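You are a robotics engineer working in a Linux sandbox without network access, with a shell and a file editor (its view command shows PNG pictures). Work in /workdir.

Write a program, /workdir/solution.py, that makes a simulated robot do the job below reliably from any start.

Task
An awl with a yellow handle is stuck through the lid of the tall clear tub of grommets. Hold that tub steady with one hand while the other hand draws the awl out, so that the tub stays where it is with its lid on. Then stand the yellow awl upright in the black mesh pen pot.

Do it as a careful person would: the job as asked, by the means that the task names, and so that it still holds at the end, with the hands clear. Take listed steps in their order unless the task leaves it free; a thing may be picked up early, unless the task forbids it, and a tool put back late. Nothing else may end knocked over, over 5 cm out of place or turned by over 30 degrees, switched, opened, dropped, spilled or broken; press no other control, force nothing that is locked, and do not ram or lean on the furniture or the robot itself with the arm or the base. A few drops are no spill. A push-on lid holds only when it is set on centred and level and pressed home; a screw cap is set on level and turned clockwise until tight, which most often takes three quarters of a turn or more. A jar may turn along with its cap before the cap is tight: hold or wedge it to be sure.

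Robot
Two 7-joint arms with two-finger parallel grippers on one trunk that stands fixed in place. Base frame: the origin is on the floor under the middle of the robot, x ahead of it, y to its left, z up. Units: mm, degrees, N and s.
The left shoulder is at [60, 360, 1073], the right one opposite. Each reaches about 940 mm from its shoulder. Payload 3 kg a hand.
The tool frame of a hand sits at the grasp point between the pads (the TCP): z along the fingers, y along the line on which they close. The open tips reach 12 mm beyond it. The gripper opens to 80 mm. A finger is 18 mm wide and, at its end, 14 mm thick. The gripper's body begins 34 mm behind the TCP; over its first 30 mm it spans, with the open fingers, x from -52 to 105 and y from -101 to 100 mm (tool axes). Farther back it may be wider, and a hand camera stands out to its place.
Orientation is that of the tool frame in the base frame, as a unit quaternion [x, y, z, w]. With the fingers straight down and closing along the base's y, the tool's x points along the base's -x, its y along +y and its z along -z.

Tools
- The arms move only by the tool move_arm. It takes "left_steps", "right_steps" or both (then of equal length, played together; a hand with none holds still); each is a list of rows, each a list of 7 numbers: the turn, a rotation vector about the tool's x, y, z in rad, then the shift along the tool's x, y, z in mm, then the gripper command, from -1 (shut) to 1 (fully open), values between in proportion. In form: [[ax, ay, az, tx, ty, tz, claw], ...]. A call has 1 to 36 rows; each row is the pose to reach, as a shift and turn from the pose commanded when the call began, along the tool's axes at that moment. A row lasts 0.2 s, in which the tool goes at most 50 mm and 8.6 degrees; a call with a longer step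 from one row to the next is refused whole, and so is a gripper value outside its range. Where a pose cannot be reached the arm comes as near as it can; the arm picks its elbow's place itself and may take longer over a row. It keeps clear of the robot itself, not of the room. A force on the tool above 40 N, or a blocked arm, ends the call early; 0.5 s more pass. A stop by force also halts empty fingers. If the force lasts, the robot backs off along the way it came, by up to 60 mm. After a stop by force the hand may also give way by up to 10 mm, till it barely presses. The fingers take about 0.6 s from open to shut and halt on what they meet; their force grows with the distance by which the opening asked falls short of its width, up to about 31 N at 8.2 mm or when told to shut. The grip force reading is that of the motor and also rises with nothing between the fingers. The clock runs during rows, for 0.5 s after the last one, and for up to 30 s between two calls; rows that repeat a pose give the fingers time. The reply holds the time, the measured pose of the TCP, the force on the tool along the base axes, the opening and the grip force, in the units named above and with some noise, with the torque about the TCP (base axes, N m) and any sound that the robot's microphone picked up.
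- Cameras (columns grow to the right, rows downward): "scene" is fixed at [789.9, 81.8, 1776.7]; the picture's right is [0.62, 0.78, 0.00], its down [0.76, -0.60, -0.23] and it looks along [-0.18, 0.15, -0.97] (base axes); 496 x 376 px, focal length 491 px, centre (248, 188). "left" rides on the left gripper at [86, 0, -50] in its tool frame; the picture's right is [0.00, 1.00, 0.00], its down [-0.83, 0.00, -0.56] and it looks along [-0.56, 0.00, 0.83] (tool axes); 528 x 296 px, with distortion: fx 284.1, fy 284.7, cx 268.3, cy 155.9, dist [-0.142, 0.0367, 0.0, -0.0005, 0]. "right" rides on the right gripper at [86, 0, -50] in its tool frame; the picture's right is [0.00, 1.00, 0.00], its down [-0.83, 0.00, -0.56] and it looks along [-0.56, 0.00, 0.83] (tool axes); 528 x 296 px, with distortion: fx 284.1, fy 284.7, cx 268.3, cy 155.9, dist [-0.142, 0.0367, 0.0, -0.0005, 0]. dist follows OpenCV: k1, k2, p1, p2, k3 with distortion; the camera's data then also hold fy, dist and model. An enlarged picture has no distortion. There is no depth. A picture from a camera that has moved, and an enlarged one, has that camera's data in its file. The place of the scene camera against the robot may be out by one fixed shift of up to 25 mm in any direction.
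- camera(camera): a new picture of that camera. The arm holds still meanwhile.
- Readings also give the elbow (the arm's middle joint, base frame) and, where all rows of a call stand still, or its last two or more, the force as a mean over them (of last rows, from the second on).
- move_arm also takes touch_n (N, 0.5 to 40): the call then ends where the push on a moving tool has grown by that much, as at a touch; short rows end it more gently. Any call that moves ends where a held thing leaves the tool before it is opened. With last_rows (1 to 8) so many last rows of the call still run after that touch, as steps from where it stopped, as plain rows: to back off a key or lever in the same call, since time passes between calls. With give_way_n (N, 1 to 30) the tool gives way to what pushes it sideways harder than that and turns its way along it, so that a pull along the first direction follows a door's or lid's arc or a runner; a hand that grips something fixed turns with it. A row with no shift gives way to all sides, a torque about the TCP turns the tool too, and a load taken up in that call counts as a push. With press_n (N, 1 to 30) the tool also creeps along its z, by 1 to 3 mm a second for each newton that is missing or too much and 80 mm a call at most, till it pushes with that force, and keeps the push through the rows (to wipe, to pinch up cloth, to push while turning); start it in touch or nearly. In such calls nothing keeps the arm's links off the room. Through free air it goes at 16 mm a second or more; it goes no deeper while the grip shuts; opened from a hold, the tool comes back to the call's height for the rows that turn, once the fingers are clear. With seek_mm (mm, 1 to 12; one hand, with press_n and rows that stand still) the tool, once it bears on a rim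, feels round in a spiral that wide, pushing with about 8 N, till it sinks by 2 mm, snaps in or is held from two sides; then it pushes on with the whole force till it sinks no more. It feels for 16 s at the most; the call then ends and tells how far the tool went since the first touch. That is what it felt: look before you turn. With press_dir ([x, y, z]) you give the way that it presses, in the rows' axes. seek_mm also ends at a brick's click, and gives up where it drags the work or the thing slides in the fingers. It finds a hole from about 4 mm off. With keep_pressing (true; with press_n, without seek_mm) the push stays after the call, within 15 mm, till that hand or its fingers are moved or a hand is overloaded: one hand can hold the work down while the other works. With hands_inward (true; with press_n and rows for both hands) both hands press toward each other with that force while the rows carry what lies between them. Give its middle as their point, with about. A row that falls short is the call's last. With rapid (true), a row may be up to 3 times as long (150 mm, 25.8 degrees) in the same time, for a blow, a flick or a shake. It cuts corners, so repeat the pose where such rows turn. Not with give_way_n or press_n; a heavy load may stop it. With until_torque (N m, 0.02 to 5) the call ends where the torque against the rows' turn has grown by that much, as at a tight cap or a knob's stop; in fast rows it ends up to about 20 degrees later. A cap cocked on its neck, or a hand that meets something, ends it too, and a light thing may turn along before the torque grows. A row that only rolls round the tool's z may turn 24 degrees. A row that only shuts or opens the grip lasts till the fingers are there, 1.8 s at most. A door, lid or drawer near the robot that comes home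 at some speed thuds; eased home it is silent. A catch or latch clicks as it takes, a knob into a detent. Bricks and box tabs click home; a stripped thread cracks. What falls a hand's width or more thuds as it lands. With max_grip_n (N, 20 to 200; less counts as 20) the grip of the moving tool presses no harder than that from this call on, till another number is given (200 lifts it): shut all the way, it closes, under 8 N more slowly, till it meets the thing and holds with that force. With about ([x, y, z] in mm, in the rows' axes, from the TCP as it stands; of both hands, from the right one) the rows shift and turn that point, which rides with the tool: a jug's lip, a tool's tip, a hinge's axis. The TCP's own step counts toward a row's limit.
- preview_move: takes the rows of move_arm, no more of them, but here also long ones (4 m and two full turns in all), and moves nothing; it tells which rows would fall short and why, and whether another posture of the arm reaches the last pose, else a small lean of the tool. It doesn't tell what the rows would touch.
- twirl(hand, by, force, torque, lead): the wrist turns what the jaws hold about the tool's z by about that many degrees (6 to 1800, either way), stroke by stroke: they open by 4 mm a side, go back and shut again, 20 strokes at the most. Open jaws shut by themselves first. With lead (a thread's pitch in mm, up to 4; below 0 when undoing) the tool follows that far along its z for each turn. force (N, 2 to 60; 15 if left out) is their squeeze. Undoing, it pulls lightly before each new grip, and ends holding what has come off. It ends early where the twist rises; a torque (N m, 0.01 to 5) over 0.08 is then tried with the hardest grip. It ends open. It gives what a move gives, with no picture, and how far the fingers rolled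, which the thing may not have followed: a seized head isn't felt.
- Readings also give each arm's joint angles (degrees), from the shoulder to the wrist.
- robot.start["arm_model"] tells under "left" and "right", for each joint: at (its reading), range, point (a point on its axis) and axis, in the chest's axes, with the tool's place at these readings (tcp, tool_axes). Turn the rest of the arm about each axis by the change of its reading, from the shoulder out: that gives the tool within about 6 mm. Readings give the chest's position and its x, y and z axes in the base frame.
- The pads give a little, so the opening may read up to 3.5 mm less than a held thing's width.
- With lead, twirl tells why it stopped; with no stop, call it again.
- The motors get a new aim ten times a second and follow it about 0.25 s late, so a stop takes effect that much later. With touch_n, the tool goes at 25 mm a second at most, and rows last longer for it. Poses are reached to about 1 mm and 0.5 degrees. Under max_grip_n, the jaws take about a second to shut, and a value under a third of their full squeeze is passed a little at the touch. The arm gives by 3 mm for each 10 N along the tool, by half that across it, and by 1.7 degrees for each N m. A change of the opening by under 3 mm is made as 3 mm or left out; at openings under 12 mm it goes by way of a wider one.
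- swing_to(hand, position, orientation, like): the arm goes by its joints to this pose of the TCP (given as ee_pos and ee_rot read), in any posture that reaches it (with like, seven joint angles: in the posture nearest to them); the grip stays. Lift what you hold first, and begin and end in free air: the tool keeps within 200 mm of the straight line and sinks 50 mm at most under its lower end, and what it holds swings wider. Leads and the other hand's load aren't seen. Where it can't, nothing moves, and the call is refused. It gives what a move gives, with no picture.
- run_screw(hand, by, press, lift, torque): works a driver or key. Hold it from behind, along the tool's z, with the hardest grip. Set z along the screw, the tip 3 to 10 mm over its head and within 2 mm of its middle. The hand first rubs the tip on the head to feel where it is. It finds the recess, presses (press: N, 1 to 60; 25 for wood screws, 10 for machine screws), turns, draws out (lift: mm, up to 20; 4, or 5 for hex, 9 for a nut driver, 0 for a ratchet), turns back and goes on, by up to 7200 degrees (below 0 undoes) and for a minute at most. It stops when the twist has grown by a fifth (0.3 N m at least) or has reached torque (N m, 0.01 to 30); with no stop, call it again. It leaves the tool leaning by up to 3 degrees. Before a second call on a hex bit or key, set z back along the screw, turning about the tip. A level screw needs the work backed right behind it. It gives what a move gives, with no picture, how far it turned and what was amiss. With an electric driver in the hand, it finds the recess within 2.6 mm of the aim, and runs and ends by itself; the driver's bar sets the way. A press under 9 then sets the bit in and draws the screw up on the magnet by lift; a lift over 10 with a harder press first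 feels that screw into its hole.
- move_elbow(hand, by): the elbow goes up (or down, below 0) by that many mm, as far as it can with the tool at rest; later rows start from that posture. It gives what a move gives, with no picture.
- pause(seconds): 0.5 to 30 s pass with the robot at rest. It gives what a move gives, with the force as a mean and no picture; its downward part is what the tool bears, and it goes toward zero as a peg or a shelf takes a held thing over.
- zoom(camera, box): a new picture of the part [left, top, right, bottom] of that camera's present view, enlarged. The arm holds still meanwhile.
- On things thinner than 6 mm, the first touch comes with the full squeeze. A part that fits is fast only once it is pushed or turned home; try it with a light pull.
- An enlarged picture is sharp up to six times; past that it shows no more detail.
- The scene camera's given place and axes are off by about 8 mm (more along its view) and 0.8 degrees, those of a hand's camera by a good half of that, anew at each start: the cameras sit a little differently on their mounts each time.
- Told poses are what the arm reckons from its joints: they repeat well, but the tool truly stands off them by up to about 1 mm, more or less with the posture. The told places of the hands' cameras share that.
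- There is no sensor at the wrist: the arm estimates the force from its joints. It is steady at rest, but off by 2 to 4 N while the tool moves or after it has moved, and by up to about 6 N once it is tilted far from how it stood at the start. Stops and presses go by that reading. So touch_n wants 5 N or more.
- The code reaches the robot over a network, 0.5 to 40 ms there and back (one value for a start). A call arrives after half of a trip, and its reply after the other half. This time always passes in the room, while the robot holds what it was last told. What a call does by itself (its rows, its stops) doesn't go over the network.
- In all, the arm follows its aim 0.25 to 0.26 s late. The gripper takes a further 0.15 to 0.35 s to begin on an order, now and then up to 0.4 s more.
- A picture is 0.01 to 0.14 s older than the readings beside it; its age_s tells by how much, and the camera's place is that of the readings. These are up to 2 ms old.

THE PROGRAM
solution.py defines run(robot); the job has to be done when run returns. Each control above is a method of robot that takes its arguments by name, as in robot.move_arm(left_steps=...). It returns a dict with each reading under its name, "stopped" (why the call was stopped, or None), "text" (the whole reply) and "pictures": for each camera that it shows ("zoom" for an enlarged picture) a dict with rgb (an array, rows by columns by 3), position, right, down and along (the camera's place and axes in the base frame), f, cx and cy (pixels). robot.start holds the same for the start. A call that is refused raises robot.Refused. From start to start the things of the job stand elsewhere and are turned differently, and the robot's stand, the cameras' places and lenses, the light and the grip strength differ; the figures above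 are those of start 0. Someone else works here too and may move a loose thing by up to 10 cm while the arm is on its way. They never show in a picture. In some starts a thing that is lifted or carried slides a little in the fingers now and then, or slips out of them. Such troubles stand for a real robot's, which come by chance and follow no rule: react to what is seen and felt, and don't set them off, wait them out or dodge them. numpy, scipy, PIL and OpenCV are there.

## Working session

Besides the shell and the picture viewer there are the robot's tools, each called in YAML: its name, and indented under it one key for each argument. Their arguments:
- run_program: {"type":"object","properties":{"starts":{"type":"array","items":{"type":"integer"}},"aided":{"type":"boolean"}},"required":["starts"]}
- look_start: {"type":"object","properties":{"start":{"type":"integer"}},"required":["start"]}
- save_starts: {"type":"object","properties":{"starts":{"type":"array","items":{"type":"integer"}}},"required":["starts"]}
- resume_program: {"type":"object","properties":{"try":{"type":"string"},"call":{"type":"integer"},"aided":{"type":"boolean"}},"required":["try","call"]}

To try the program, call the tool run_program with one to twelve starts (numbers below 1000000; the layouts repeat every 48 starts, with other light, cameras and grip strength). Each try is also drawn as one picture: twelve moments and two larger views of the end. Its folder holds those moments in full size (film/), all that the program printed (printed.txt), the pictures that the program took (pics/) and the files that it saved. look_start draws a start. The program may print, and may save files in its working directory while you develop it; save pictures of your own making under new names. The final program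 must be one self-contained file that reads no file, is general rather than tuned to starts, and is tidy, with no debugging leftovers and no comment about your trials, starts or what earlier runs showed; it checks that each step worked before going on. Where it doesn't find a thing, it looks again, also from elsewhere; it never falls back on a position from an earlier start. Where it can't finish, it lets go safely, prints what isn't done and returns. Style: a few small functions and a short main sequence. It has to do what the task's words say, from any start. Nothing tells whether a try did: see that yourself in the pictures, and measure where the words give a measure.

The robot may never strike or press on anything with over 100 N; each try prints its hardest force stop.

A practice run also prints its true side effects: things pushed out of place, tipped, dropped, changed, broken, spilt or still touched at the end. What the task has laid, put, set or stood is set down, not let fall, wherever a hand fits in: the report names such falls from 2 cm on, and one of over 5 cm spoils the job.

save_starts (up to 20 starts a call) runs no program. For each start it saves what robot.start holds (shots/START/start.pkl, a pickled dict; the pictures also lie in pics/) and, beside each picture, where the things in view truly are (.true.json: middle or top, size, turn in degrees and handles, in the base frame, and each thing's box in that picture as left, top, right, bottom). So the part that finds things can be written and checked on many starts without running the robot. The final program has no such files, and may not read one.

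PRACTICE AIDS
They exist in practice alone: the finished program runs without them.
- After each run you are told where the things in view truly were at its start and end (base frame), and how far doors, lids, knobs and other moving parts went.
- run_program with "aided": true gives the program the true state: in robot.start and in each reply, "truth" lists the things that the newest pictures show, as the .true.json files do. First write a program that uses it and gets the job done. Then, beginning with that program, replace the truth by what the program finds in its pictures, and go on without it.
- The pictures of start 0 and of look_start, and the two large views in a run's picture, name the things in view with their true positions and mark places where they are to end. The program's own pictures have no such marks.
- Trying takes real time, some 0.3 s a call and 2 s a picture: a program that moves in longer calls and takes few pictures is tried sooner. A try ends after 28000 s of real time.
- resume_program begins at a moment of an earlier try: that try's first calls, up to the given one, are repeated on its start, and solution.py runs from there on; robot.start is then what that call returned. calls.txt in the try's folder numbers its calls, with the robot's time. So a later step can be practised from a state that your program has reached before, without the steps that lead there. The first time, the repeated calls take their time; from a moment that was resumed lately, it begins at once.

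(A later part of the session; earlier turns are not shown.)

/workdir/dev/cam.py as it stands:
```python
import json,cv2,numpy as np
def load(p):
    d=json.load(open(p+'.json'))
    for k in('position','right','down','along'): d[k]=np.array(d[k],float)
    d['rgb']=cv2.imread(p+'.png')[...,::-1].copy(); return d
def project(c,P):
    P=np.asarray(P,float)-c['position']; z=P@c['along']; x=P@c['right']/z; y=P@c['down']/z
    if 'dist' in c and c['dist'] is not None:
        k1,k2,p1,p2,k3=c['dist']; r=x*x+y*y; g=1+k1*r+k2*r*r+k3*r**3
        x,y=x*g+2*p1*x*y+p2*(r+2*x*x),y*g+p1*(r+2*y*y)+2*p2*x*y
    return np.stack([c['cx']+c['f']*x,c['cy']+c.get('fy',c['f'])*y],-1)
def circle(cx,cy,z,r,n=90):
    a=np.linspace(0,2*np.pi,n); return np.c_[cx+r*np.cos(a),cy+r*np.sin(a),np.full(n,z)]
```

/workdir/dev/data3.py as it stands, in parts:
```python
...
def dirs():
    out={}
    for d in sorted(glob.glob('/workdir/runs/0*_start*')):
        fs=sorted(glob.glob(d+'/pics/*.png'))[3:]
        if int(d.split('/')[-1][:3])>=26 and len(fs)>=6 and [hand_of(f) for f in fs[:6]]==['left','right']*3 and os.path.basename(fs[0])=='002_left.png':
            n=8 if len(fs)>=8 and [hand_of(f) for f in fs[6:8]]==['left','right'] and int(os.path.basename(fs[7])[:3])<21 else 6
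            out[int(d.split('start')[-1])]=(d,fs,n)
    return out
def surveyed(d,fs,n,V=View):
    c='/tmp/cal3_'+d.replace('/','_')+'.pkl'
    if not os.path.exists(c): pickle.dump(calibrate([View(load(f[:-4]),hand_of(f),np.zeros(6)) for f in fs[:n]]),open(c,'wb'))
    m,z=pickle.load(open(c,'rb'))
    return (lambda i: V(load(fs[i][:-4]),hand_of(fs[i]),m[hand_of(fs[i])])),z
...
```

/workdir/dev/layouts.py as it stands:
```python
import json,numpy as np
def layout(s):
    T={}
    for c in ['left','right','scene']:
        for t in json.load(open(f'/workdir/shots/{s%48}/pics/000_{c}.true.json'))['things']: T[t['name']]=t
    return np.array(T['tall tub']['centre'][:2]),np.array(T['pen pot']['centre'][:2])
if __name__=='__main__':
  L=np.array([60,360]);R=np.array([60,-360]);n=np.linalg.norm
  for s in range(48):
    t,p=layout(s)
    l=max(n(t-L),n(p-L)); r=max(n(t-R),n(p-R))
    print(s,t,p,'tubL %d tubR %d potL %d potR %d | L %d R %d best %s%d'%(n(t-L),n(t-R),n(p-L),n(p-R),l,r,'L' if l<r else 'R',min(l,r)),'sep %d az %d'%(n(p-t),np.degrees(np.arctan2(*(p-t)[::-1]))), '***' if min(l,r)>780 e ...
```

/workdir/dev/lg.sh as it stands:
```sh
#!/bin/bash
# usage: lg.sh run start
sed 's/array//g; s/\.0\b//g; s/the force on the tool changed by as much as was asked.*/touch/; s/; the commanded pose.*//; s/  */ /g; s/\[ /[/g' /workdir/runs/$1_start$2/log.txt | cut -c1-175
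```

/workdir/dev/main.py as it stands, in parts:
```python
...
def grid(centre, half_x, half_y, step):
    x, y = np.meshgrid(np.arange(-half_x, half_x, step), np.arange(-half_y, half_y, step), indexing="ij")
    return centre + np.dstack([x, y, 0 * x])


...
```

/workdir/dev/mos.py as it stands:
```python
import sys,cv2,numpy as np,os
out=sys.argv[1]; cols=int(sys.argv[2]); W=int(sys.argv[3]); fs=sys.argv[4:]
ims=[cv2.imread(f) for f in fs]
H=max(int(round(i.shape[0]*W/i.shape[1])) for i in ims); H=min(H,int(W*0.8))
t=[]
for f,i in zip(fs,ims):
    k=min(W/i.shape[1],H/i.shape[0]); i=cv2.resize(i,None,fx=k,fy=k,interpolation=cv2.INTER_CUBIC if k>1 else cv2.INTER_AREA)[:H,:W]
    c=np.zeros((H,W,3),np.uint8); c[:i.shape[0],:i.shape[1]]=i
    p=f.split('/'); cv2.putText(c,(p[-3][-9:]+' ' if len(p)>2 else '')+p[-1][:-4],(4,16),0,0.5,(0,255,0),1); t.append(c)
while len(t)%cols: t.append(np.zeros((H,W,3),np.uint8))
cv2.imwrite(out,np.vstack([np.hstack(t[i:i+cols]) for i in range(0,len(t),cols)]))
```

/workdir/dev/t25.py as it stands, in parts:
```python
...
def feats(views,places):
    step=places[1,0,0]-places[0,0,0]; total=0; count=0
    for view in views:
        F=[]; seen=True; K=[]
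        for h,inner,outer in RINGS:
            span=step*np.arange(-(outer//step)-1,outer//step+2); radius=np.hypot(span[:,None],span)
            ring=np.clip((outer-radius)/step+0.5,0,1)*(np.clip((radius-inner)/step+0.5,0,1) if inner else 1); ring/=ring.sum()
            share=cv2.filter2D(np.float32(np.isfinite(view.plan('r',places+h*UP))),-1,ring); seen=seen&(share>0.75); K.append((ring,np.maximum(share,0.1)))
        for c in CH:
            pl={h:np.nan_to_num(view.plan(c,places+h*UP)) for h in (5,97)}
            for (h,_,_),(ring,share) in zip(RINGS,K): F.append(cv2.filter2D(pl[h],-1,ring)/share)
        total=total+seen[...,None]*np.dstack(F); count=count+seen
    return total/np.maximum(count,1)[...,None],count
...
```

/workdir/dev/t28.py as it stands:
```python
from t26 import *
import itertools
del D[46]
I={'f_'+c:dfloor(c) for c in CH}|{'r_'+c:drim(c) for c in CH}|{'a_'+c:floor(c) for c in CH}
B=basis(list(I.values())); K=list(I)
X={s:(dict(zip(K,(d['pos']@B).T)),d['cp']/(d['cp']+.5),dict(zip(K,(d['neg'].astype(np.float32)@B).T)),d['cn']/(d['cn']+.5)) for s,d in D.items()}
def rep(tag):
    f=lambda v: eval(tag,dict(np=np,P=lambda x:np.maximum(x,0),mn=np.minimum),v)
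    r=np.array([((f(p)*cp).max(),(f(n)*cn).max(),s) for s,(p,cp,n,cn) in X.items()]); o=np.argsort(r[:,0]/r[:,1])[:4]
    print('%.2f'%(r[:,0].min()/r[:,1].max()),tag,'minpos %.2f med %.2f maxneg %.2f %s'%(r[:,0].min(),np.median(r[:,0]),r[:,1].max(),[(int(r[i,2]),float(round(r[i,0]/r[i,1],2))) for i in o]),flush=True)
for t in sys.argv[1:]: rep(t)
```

run_program:
  starts: [91,139,187,53,56,58,59,62,65,67]
  aided: true

```text
start 91: the program ran to its end; ended at 228 s after 114 calls; force stops 0; side effects: none; picture: runs/042_start91/film.png
truly, at the start (base frame, mm): tall tub middle [498.0, -150.0, 812.0], turned -90.0 degrees; grommet awl middle [497.0, -150.0, 819.0], turned -70.0 degrees; pen pot middle [384.0, 325.0, 809.0], turned 51.0 degrees; tall tub lid middle [498.0, -150.0, 863.0], turned -90.0 degrees
truly, at the end (base frame, mm): tall tub middle [495.0, -153.0, 812.0], turned -97.0 degrees; grommet awl middle [382.0, 302.0, 819.0], turned -76.0 degrees; pen pot middle [384.0, 325.0, 809.0], turned 51.0 degrees
truly, parts that move: tool case lid turns from 0 (shut) to 105 (open) degrees: -0 at the start, -0 to -0 on the way, -0 at the end
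Looking again, because the pen pot is not to be seen where it was looked for.
Done: the awl stands in the pen pot.

start 139: the program ran to its end; ended at 565 s after 301 calls; force stops 0; side effects: none; picture: runs/042_start139/film.png
truly, at the start (base frame, mm): tall tub middle [498.0, -150.0, 812.0], turned -90.0 degrees; grommet awl middle [497.0, -150.0, 819.0], turned -70.0 degrees; pen pot middle [384.0, 325.0, 809.0], turned 51.0 degrees; tall tub lid middle [498.0, -150.0, 863.0], turned -90.0 degrees
truly, at the end (base frame, mm): tall tub middle [498.0, -153.0, 812.0], turned -87.0 degrees; grommet awl middle [385.0, 324.0, 808.0], turned 148.0 degrees; pen pot middle [383.0, 324.0, 809.0], turned 49.0 degrees
truly, parts that move: tool case lid turns from 0 (shut) to 105 (open) degrees: -0 at the start, -0 to -0 on the way, -0 at the end
Looking again, because the awl is not in the fingers.
Looking again, because the pen pot is not to be seen where it was looked for.
Looking again, because it found no way there; nothing moved.
Looking again, because it found no way there; nothing moved.
Looking again, because the pen pot is not to be seen where it was looked for.
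Looking again, because the awl is not in the fingers.
Looking again, because no hand gets at the awl that has slid down in the pot.
Looking again, because no hand gets at the awl that has slid down in the pot.
Looking again, because no hand gets at the awl that has slid down in the pot.
Looking again, because no hand gets at the awl that has slid down in the pot.
Looking again, because no hand gets at the awl that has slid down in the pot.
Looking again, because no hand gets at the awl that has slid down in the pot.
Looking again, because no hand gets at the awl that has slid down in the pot.
Looking again, because no hand gets at the awl that has slid down in the pot.
Looking again, because no hand gets at the awl that has slid down in the pot.
Looking again, because no hand gets at the awl that has slid down in the pot.
Looking again, because no hand gets at the awl that has slid down in the pot.
Looking again, because no hand gets at the awl that has slid down in the pot.
Looking again, because no hand gets at the awl that has slid down in the pot.
Looking again, because no hand gets at the awl that has slid down in the pot.
Looking again, because no hand gets at the awl that has slid down in the pot.
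Looking again, because no hand gets at the awl that has slid down in the pot.
Looking again, because no hand gets at the awl that has slid down in the pot.
Looking again, because no hand gets at the awl that has slid down in the pot.
Not done: the awl is not seen to stand in the pen pot.

start 187: the program ran to its end; ended at 1510 s after 855 calls; force stops 0; side effects: awl yellow on the floor; awl yellow was dropped, not set down; picture: runs/042_start187/film.png
truly, at the start (base frame, mm): tall tub middle [498.0, -150.0, 812.0], turned -90.0 degrees; grommet awl middle [497.0, -150.0, 819.0], turned -70.0 degrees; pen pot middle [384.0, 325.0, 809.0], turned 51.0 degrees; tall tub lid middle [498.0, -150.0, 863.0], turned -90.0 degrees
truly, at the end (base frame, mm): tall tub middle [497.0, -153.0, 812.0], turned -93.0 degrees; pen pot middle [384.0, 325.0, 809.0], turned 51.0 degrees
truly, parts that move: tool case lid turns from 0 (shut) to 105 (open) degrees: -0 at the start, -0 to -0 on the way, -0 at the end
Looking again, because the pen pot is not to be seen where it was looked for.
Looking again, because the left arm was stopped.
Looking again, because the awl is not in the fingers.
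Looking again, because the pen pot is not to be seen where it was looked for.
Looking again, because the left arm was stopped.
Looking again, because the awl is not to be seen.
Looking again, because the awl is not to be seen.
Looking again, because the awl is not to be seen.
Looking again, because the awl is not to be seen.
Looking again, because the awl is not to be seen.
Looking again, because the awl is not to be seen.
Looking again, because the awl is not to be seen.
Looking again, because the awl is not to be seen.
Looking again, because the awl is not to be seen.
Looking again, because the awl is not to be seen.
Looking again, because the awl is not to be seen.
Looking again, because the awl is not to be seen.
Looking again, because the awl is not to be seen.
Looking again, because the awl is not to be seen.
Looking again, because the awl is not to be seen.
Looking again, because the awl is not to be seen.
Looking again, because the awl is not to be seen.
Looking again, because the awl is not to be seen.
Not done: the awl is not seen to stand in the pen pot.

start 53: the program ran to its end; ended at 178 s after 82 calls; force stops 0; side effects: none; picture: runs/042_start53/film.png
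truly, at the start (base frame, mm): tall tub middle [600.0, -35.0, 812.0], turned -90.0 degrees; grommet awl middle [599.0, -35.0, 819.0], turned -70.0 degrees; pen pot middle [451.0, 42.0, 809.0], turned -31.0 degrees; tall tub lid middle [600.0, -35.0, 863.0], turned -90.0 degrees
truly, at the end (base frame, mm): tall tub middle [601.0, -33.0, 812.0], turned -93.0 degrees; grommet awl middle [451.0, 21.0, 818.0], turned -121.0 degrees; pen pot middle [451.0, 42.0, 809.0], turned -31.0 degrees
truly, parts that move: tool case lid turns from 0 (shut) to 105 (open) degrees: -0 at the start, -0 to -0 on the way, -0 at the end
Done: the awl stands in the pen pot.

start 56: the program ran to its end; ended at 288 s after 141 calls; force stops 0; side effects: none; picture: runs/042_start56/film.png
truly, at the start (base frame, mm): tall tub middle [700.0, -110.0, 812.0], turned -90.0 degrees; grommet awl middle [699.0, -110.0, 819.0], turned -70.0 degrees; pen pot middle [629.0, 297.0, 809.0], turned 1.0 degrees; tall tub lid middle [700.0, -110.0, 863.0], turned -90.0 degrees
truly, at the end (base frame, mm): tall tub middle [702.0, -114.0, 812.0], turned -85.0 degrees; grommet awl middle [616.0, 277.0, 819.0], turned -86.0 degrees; pen pot middle [632.0, 292.0, 809.0], turned 0.0 degrees
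Looking again, because the awl is not in the fingers.
swing left [-12.  -1.   8. 111.   0.  70. -85.] [ 11.8  -1.1 -16.2 111.1  -0.2  70.1 -84.1] None
swing left [-12.  -1.   8. 111.   0.  70. -85.] [ 11.9  -1.4 -16.2 111.4  -0.5  69.9 -84.2] None
swing left [-13.  -1.   8. 111.   0.  70. -85.] [ 11.4  -0.8 -15.7 110.8  -0.3  70.  -84.3] None
Done: the awl stands in the pen pot.

start 58: the program ran to its end; ended at 168 s after 82 calls; force stops 0; side effects: none; picture: runs/042_start58/film.png
truly, at the start (base frame, mm): tall tub middle [600.0, -264.0, 812.0], turned -90.0 degrees; grommet awl middle [599.0, -264.0, 819.0], turned -70.0 degrees; pen pot middle [673.0, -139.0, 809.0], turned 1.0 degrees; tall tub lid middle [600.0, -264.0, 863.0], turned -90.0 degrees
truly, at the end (base frame, mm): tall tub middle [601.0, -266.0, 812.0], turned -88.0 degrees; grommet awl middle [673.0, -162.0, 819.0], turned -59.0 degrees; pen pot middle [673.0, -139.0, 809.0], turned 1.0 degrees
truly, parts that move: tool case lid turns from 0 (shut) to 105 (open) degrees: -0 at the start, -0 to -0 on the way, -0 at the end
Done: the awl stands in the pen pot.

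start 59: the program ran to its end; ended at 175 s after 83 calls; force stops 0; side effects: none; picture: runs/042_start59/film.png
truly, at the start (base frame, mm): tall tub middle [596.0, -200.0, 812.0], turned -90.0 degrees; grommet awl middle [595.0, -200.0, 819.0], turned -70.0 degrees; pen pot middle [715.0, -58.0, 809.0], turned -162.0 degrees; tall tub lid middle [596.0, -200.0, 863.0], turned -90.0 degrees
truly, at the end (base frame, mm): tall tub middle [601.0, -197.0, 812.0], turned -97.0 degrees; grommet awl middle [706.0, -38.0, 818.0], turned -91.0 degrees; pen pot middle [715.0, -58.0, 809.0], turned -162.0 degrees
Done: the awl stands in the pen pot.

start 62: the program ran to its end; ended at 172 s after 82 calls; force stops 0; side effects: none; picture: runs/042_start62/film.png
truly, at the start (base frame, mm): tall tub middle [600.0, -215.0, 812.0], turned -90.0 degrees; grommet awl middle [599.0, -215.0, 819.0], turned -70.0 degrees; pen pot middle [522.0, 6.0, 809.0], turned 71.0 degrees; tall tub lid middle [600.0, -215.0, 863.0], turned -90.0 degrees
truly, at the end (base frame, mm): tall tub middle [602.0, -213.0, 812.0], turned -93.0 degrees; grommet awl middle [509.0, -10.0, 818.0], turned -104.0 degrees; pen pot middle [522.0, 6.0, 809.0], turned 71.0 degrees
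truly, parts that move: tool case lid turns from 0 (shut) to 105 (open) degrees: -0 at the start, -0 to -0 on the way, -0 at the end
swing left [ 58.   1. -10. 108.   0.  71.  88.] [ 30.1   1.7  18.4 107.7  -0.7  71.   88.9] None
Done: the awl stands in the pen pot.

start 65: the program ran to its end; ended at 172 s after 81 calls; force stops 0; side effects: none; picture: runs/042_start65/film.png
truly, at the start (base frame, mm): tall tub middle [600.0, 3.0, 812.0], turned -90.0 degrees; grommet awl middle [599.0, 3.0, 819.0], turned -70.0 degrees; pen pot middle [563.0, 335.0, 809.0], turned -111.0 degrees; tall tub lid middle [600.0, 3.0, 863.0], turned -90.0 degrees
truly, at the end (base frame, mm): tall tub middle [602.0, 6.0, 812.0], turned -94.0 degrees; grommet awl middle [564.0, 315.0, 818.0], turned -60.0 degrees; pen pot middle [563.0, 335.0, 809.0], turned -111.0 degrees
truly, parts that move: tool case lid turns from 0 (shut) to 105 (open) degrees: -0 at the start, -0 to -0 on the way, -0 at the end
Done: the awl stands in the pen pot.

start 67: the program ran to its end; ended at 170 s after 81 calls; force stops 0; side effects: none; picture: runs/042_start67/film.png
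truly, at the start (base frame, mm): tall tub middle [549.0, -100.0, 812.0], turned -90.0 degrees; grommet awl middle [548.0, -100.0, 819.0], turned -70.0 degrees; pen pot middle [578.0, 386.0, 809.0], turned 156.0 degrees; tall tub lid middle [549.0, -100.0, 863.0], turned -90.0 degrees
truly, at the end (base frame, mm): tall tub middle [552.0, -99.0, 812.0], turned -93.0 degrees; grommet awl middle [596.0, 381.0, 818.0], turned 30.0 degrees; pen pot middle [578.0, 386.0, 809.0], turned 156.0 degrees
truly, parts that move: tool case lid turns from 0 (shut) to 105 (open) degrees: -0 at the start, -0 to -0 on the way, -0 at the end
Done: the awl stands in the pen pot.
```

```bash
cd /workdir; f() { dev/lg.sh 042 $1 | grep -v "^trace\|^slide\|^hold\|^take\|^find tub\|^find awl" | sed 's/\(\.[0-9][0-9]\)[0-9]*/\1/g' | cut -c1-150 | head -$2; }; echo == 91; f 91 22; echo == 139; f 139 48; echo == 187; f 187 30
```

```text
== 91
find pen pot 620 [381. 327. 760.1] 0.22
plan left [-110. 72. -45.] 49 [90. 0. 0.] 22
stand [120. 11. 0.] 45
carry 33 [-0.4 0.4 0.8] 0.2 [26. -5. -36. 0. 24. -2. -13.]
find pen pot 130 [382. 324. 760.1] 0.14
SETBACK 144.6 the pen pot is not to be seen where it was looked for None
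find pen pot 620 [381. 327. 760.1] 0.16
stand [90. 11. 0.] 28
carry 41 [-0.7 -1. -0.5] 0.4 [9. -3. -12. 1. 8. -2. -5.]
find pen pot 130 [382. 324. 760.1] 0.3
carry 8 [-0.3 -0.2 -0.2] 0.3 [9. -3. -12. 0. 9. -1. -5.]
find pen pot 12 [382. 324. 760.1] 0.4
down [0. 0.6 -0.1]
find pen pot 130 [382. 326. 760.1] 0.28
find pen pot 12 [381.5 325. 760.1] 0.3
in pot True 268 0.46 0.19
== 139
find pen pot 620 [383. 325. 761.2] 0.2
plan left [-110. 72. 45.] 37 [30. 0. 0.] 23
stand [90. 11. 0.] 29
carry 27 [-0.3 -0.2 -0.3] 0.5 [-1. 0. 1. 0. -1. -0. 1.]
find pen pot 130 [384. 322. 761.2] 0.35
carry 3 [0. 0.2 0.1] 0.4 [-1. 1. 1. -0. -1. 1. 0.]
find pen pot 12 [383. 322.5 761.2] 0.46
SETBACK 151.6 the awl is not in the fingers stopped in row 11 (right hand): the held thing left the tool
find pen pot 130 [384. 322. 761.2] 0.27
find pen pot 12 [383.5 323. 761.2] 0.32
in pot False 128 0.26 0.55
slumped right [375. 333. 841.] [128. 12. 0.] 32
stand [135. 39. 0.] 34
carry 11 [0.3 0.3 0.2] 0.2 [6. -4. -10. 0. 9. -1. -5.]
find pen pot 130 [384.5 322. 761.2] 0.07
SETBACK 198 the pen pot is not to be seen where it was looked for None
SETBACK 198.9 it found no way there; nothing moved None
SETBACK 199.7 it found no way there; nothing moved None
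find pen pot 620 [383. 323. 761.2] 0.14
SETBACK 224 the pen pot is not to be seen where it was looked for None
find pen pot 620 [383. 323. 761.2] 0.27
stand [75. 39. 0.] 43
carry 41 [-0.2 -0.5 1.2] 0.2 [29. -12. -33. 1. 25. -5. -15.]
find pen pot 130 [382. 320. 761.2] 0.33
carry 25 [0.1 -0.3 0.3] 0.3 [16. -8. -18. 4. 34. -7. -22.]
find pen pot 12 [382.5 320.5 761.2] 0.35
SETBACK 287.6 the awl is not in the fingers stopped in row 11 (right hand): the held thing left the tool
find pen pot 130 [382. 322. 761.2] 0.28
find pen pot 12 [383. 321.5 761.2] 0.3
in pot False 224 0.24 0.59
SETBACK 309.5 no hand gets at the awl that has slid down in the pot None
find pen pot 130 [384. 322.5 761.2] 0.27
find pen pot 12 [383. 322. 761.2] 0.3
in pot False 228 0.25 0.6
SETBACK 324.3 no hand gets at the awl that has slid down in the pot None
find pen pot 130 [384. 323. 761.2] 0.26
find pen pot 12 [383.5 322. 761.2] 0.3
in pot False 228 0.26 0.59
SETBACK 338.9 no hand gets at the awl that has slid down in the pot None
find pen pot 130 [382.5 323. 761.2] 0.25
find pen pot 12 [383.5 322. 761.2] 0.3
in pot False 228 0.26 0.59
SETBACK 353.9 no hand gets at the awl that has slid down in the pot None
find pen pot 130 [382.5 323. 761.2] 0.25
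find pen pot 12 [383. 322. 761.2] 0.29
in pot False 228 0.24 0.57
SETBACK 368.7 no hand gets at the awl that has slid down in the pot None
find pen pot 130 [384. 323. 761.2] 0.26
== 187
find pen pot 620 [383. 327. 758.9] 0.29
plan left [-110. 72. -45.] 49 [90. 0. 0.] 22
stand [120. 11. 0.] 46
carry 33 [0.1 0.6 0.3] 0.4 [26. -5. -36. 1. 24. -2. -12.]
find pen pot 130 [384. 324. 758.9] 0.13
SETBACK 143.1 the pen pot is not to be seen where it was looked for None
find pen pot 620 [383. 327. 758.9] 0.28
SETBACK 175.2 the left arm was stopped stopped (right hand): the held thing left the tool
find pen pot 130 [384. 326. 758.9] 0.35
find pen pot 12 [384. 326. 758.9] 0.36
in pot True 344 0.13 0.04
find pen pot 620 [385. 327. 758.9] 0.26
fallen [624. -452. 764.42] 90 0.53 0.29 middle [624. -396. 764.]
move right [624. -424. 774.] [90. -55. 0.] 20 1 [0. 0. 0.]
lay [387. 92. 780.] [405. -55. 0.] 51
carry 44 [0.3 0.6 0.3] 0.2 [-6. 2. 10. -0. -5. 0. 4.]
find pen pot 130 [384. 326. 758.9] 0.34
find pen pot 12 [383.5 326. 758.9] 0.36
in pot True 340 0.12 0.03
find pen pot 620 [383. 327. 758.9] 0.28
fallen [372.14 72.67 764.42] 50 0.41 0.24 middle [408. 115. 764.]
pick left [376. 77. 774.] [-130. -30. 0.] 11 0 [0. 0. 0.]
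stand [195. 49. 0.] 24
SETBACK 365.8 the awl is not in the fingers stopped in row 13 (left hand): the held thing left the tool
find pen pot 130 [384. 326. 758.9] 0.36
find pen pot 12 [384. 326. 758.9] 0.37
in pot True 336 0.12 0.05
find pen pot 620 [383. 327. 758.9] 0.28
fallen [428.40 145.03 764.42] 58 0.39 0.24 middle [458. 192. 764.]
pick left [432. 150. 774.] [-122. -30. 0.] 10 0 [0. 0. 0.]
```

```bash
cd /workdir; dev/lg.sh 042 187 | grep -v "^trace\|^slide\|^hold\|^take\|^find tub\|^find awl\|^find pen\|^in pot" | sed 's/\(\.[0-9][0-9]\)[0-9]*/\1/g' | cut -c1-150 | sed -n 15,28p; grep -n "" runs/042_start139/calls.txt | sed -n 96,108p | cut -c1-220; python3 - <<'EOF'
import glob,sys,numpy as np
sys.path.insert(0,'/workdir/dev')
from cam import *
for s in (91,139):
  print(s,[(f.split('/')[-1][:-4],load(f[:-4])['position'].round().astype(int).tolist()) for f in sorted(glob.glob(f'/workdir/runs/042_start{s}/pics/*.png'))[15:36] if load(f[:-4])['position'][1]>50][:14])
EOF
```

```text
pick left [432. 150. 774.] [-122. -30. 0.] 10 0 [0. 0. 0.]
stand [195. 49. 0.] 24
carry 47 [0. 0. -0.4] 0.3 [-55. 7. 54. -0. 10. -0. -8.]
SETBACK 457.1 the pen pot is not to be seen where it was looked for None
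SETBACK 470 the left arm was stopped stopped (left hand): the held thing left the tool
fallen [212.15 211.43 764.42] 102 0.03 0.03 middle [201. 266. 764.]
SETBACK 521.7 the awl is not to be seen None
fallen [920.61 -526.34 764.42] 298 0.16 0.12 middle [947. -575. 764.]
SETBACK 579.3 the awl is not to be seen None
fallen [630.68 -694.23 764.42] 308 0.11 0.06 middle [665. -738. 764.]
SETBACK 635.4 the awl is not to be seen None
fallen [212.15 210.43 764.42] 102 0.04 0.03 middle [201. 265. 764.]
SETBACK 691.6 the awl is not to be seen None
fallen [920.61 -526.34 764.42] 298 0.15 0.12 middle [947. -575. 764.]
96:96 205.8 s camera
97:97 208.7 s swing_to
98:98 208.7 s camera
99:99 210.9 s swing_to
100:100 210.9 s camera
101:101 212.7 s swing_to
102:102 212.8 s camera
103:103 214.6 s swing_to
104:104 214.6 s camera
105:105 216.0 s swing_to
106:106 216.1 s camera
107:107 217.5 s swing_to
108:108 217.5 s camera
91 [('079_right', [457, 195, 1049]), ('082_left', [624, 353, 1188]), ('087_left', [602, 300, 1182]), ('091_left', [412, 250, 1180]), ('096_left', [452, 230, 1212]), ('100_left', [598, 192, 1218]), ('105_left', [618, 346, 1208])]
139 [('077_right', [382, 173, 1051]), ('078_right', [382, 173, 1051]), ('080_right', [383, 200, 1039]), ('081_right', [384, 200, 1039]), ('091_left', [418, 516, 1182]), ('093_left', [417, 131, 1182]), ('104_right', [433, 258, 874]), ('107_right', [433, 258, 998]), ('109_right', [525, 182, 1036]), ('116_left', [625, 354, 1189]), ('121_left', [604, 300, 1182])]
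```

```bash
cd /workdir; python3 - <<'EOF'
import glob,sys,numpy as np
sys.path.insert(0,'/workdir/dev')
from cam import *
out=[]
for s in (91,139,187):
  for f in sorted(glob.glob(f'/workdir/runs/042_start{s}/pics/*.png'))[15:140]:
    c=load(f[:-4]); r=np.r_[384,325,810]-c['position']
    if 'along' in c and 1000<c['position'][2]<1100 and np.linalg.norm(r[:2])<260 and r@c['along']/np.linalg.norm(r)>0.85 and c['along'][0]<-0.1: out.append(f)
print([f[18:] for f in out]); open('/tmp/fs.txt','w').write(' '.join(out))
EOF
python3 dev/mos.py /tmp/m.png 2 528 $(cat /tmp/fs.txt | cut -d' ' -f1-4)
```

```text
['start91/pics/079_right.png', 'start139/pics/109_right.png', 'start187/pics/077_right.png', 'start187/pics/266_left.png']
```

View /tmp/m.png

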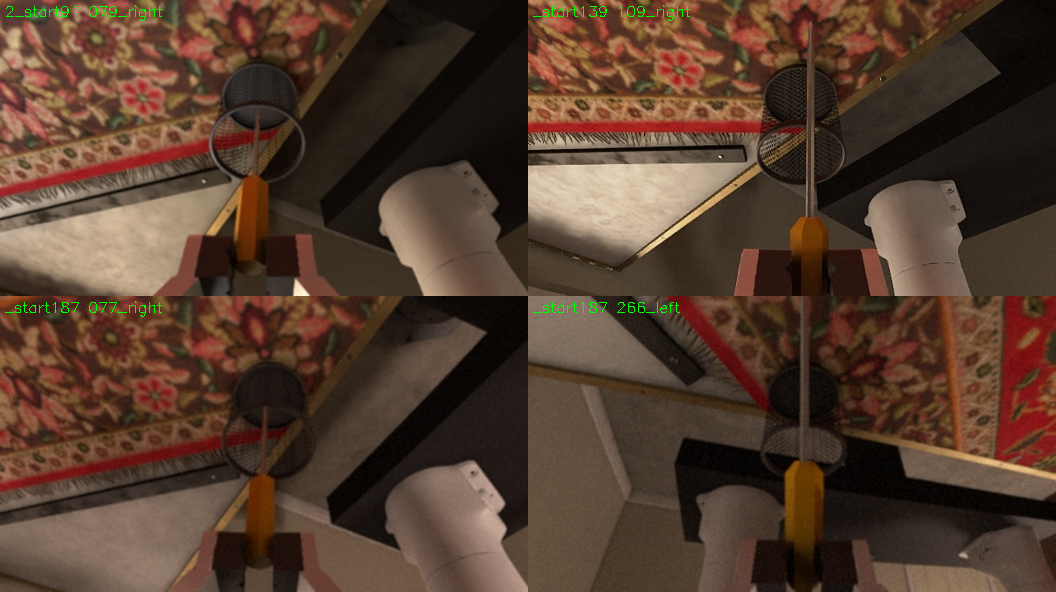

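```bash
cd /workdir; python3 - <<'EOF'
s=open('dev/data3.py').read()
s=s.replace("            out[int(d","            if int(d.split('/')[-1][:3])>=42: n=12\n            out[int(d"); open('dev/data3.py','w').write(s)
EOF
cat > dev/t32.py <<'EOF'
import sys; sys.path.insert(0,'/workdir/dev')
from t25 import *
DD=dirs(); k=1000
for f in open('/tmp/fs.txt').read().split():
    s=int(f.split('start')[1].split('/')[0]); d,fs,n=DD[s]; get,z=surveyed(d,fs,n,V); i=fs.index(f); pot=layout(s%48)[1]
    for vs in ([get(i)],):
        P=grid(np.r_[pot,z],186,186,2); F,C=feats(vs,P); dist=np.linalg.norm(P[...,:2]-pot,axis=2); neg=(dist>15)&(dist<130)&(C>0); pos=dist<6
        np.savez(f'/tmp/f_{k}.npz',pos=F[pos],cp=C[pos],neg=F[neg].astype(np.float16),cn=C[neg].astype(np.int8)); k+=1
EOF
sed -i 's/RINGS=\[.*/RINGS=[(5,0,28),(5,28,37),(5,42,50),(97,37,40),(97,42,45),(97,32,35)]/; s/view.plan(c,places+h\*UP)/view.plan(c,places+min(h,95)*UP)/' dev/t25.py
cd /tmp; (OMP_NUM_THREADS=1 python3 /workdir/dev/t25.py 0 > /tmp/o1.txt 2>&1 &) ; OMP_NUM_THREADS=1 python3 /workdir/dev/t25.py 1; sleep 30; python3 /workdir/dev/t32.py; ls /tmp/f_*.npz | wc -l
cat >> /workdir/dev/t28.py <<'EOF'
EOF
sed -i "s/^    print('%.2f'%(r\[:,0\].min.*/    a=r[r[:,2]<1000]; print('%.2f'%(a[:,0].min()\/a[:,1].max()),tag,'| survey pos %.2f neg %.2f'%(a[:,0].min(),a[:,1].max()),a[np.argsort(a[:,0])[:3],2].astype(int),'| edge',r[r[:,2]>=1000,:2].round(2).tolist(),flush=True)/" /workdir/dev/t28.py
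python3 /workdir/dev/t28.py "r_grey+.6*f_grey" "r_grey+r_dark-.5*(2-a_grey-a_dark)+.15*(f_grey+f_dark)" "r_grey+r_dark-.5*(2-a_grey-a_dark)+.3*(f_grey+f_dark)" "r_grey+r_dark-.5*(2-a_grey-a_dark)+.5*(f_grey+f_dark)" "r_grey+r_dark-.5*(2-a_grey-a_dark)+.5*f_grey"  "r_grey+r_dark-.3*(2-a_grey-a_dark)+.4*f_grey" "r_grey+r_dark-.3*(2-a_grey-a_dark)+.6*f_grey" "1.5*r_grey+.5*r_dark-.3*(2-a_grey-a_dark)+.5*f_grey" "r_grey+r_dark+3*r_tex-.3*(2-a_grey-a_dark)+.4*f_grey"  "r_grey+r_dark+3*r_tex-.5*(2-a_grey-a_dark)+.2*(f_grey+f_dark)"
```

```text
77
0.84 r_grey+.6*f_grey | survey pos 0.26 neg 0.31 [78 26 43] | edge [[0.31, 0.17], [0.23, 0.12], [0.27, 0.14], [0.16, 0.12]]
1.83 r_grey+r_dark-.5*(2-a_grey-a_dark)+.15*(f_grey+f_dark) | survey pos 0.22 neg 0.12 [139  91  43] | edge [[0.14, -0.01], [0.06, -0.04], [0.13, -0.05], [0.02, -0.09]]
1.69 r_grey+r_dark-.5*(2-a_grey-a_dark)+.3*(f_grey+f_dark) | survey pos 0.31 neg 0.18 [139  91  43] | edge [[0.23, 0.05], [0.13, -0.01], [0.22, 0.01], [0.08, -0.06]]
1.58 r_grey+r_dark-.5*(2-a_grey-a_dark)+.5*(f_grey+f_dark) | survey pos 0.43 neg 0.27 [ 91 139  92] | edge [[0.35, 0.14], [0.22, 0.02], [0.34, 0.09], [0.15, 0.01]]
1.97 r_grey+r_dark-.5*(2-a_grey-a_dark)+.5*f_grey | survey pos 0.31 neg 0.16 [139  91  43] | edge [[0.24, 0.03], [0.13, -0.03], [0.22, -0.02], [0.09, -0.08]]
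2.05 r_grey+r_dark-.3*(2-a_grey-a_dark)+.4*f_grey | survey pos 0.30 neg 0.15 [139  43  91] | edge [[0.24, 0.07], [0.16, 0.01], [0.23, 0.04], [0.13, 0.0]]
1.99 r_grey+r_dark-.3*(2-a_grey-a_dark)+.6*f_grey | survey pos 0.38 neg 0.19 [139  43  91] | edge [[0.32, 0.11], [0.22, 0.03], [0.3, 0.07], [0.18, 0.02]]
1.82 1.5*r_grey+.5*r_dark-.3*(2-a_grey-a_dark)+.5*f_grey | survey pos 0.31 neg 0.17 [139  43  91] | edge [[0.28, 0.08], [0.18, 0.02], [0.23, 0.05], [0.1, -0.0]]
2.16 r_grey+r_dark+3*r_tex-.3*(2-a_grey-a_dark)+.4*f_grey | survey pos 0.41 neg 0.19 [ 43 139  78] | edge [[0.37, 0.09], [0.23, 0.05], [0.3, 0.02], [0.1, 0.05]]
2.17 r_grey+r_dark+3*r_tex-.5*(2-a_grey-a_dark)+.2*(f_grey+f_dark) | survey pos 0.37 neg 0.17 [139  43  91] | edge [[0.3, 0.02], [0.14, 0.01], [0.24, -0.05], [0.01, -0.05]]
```

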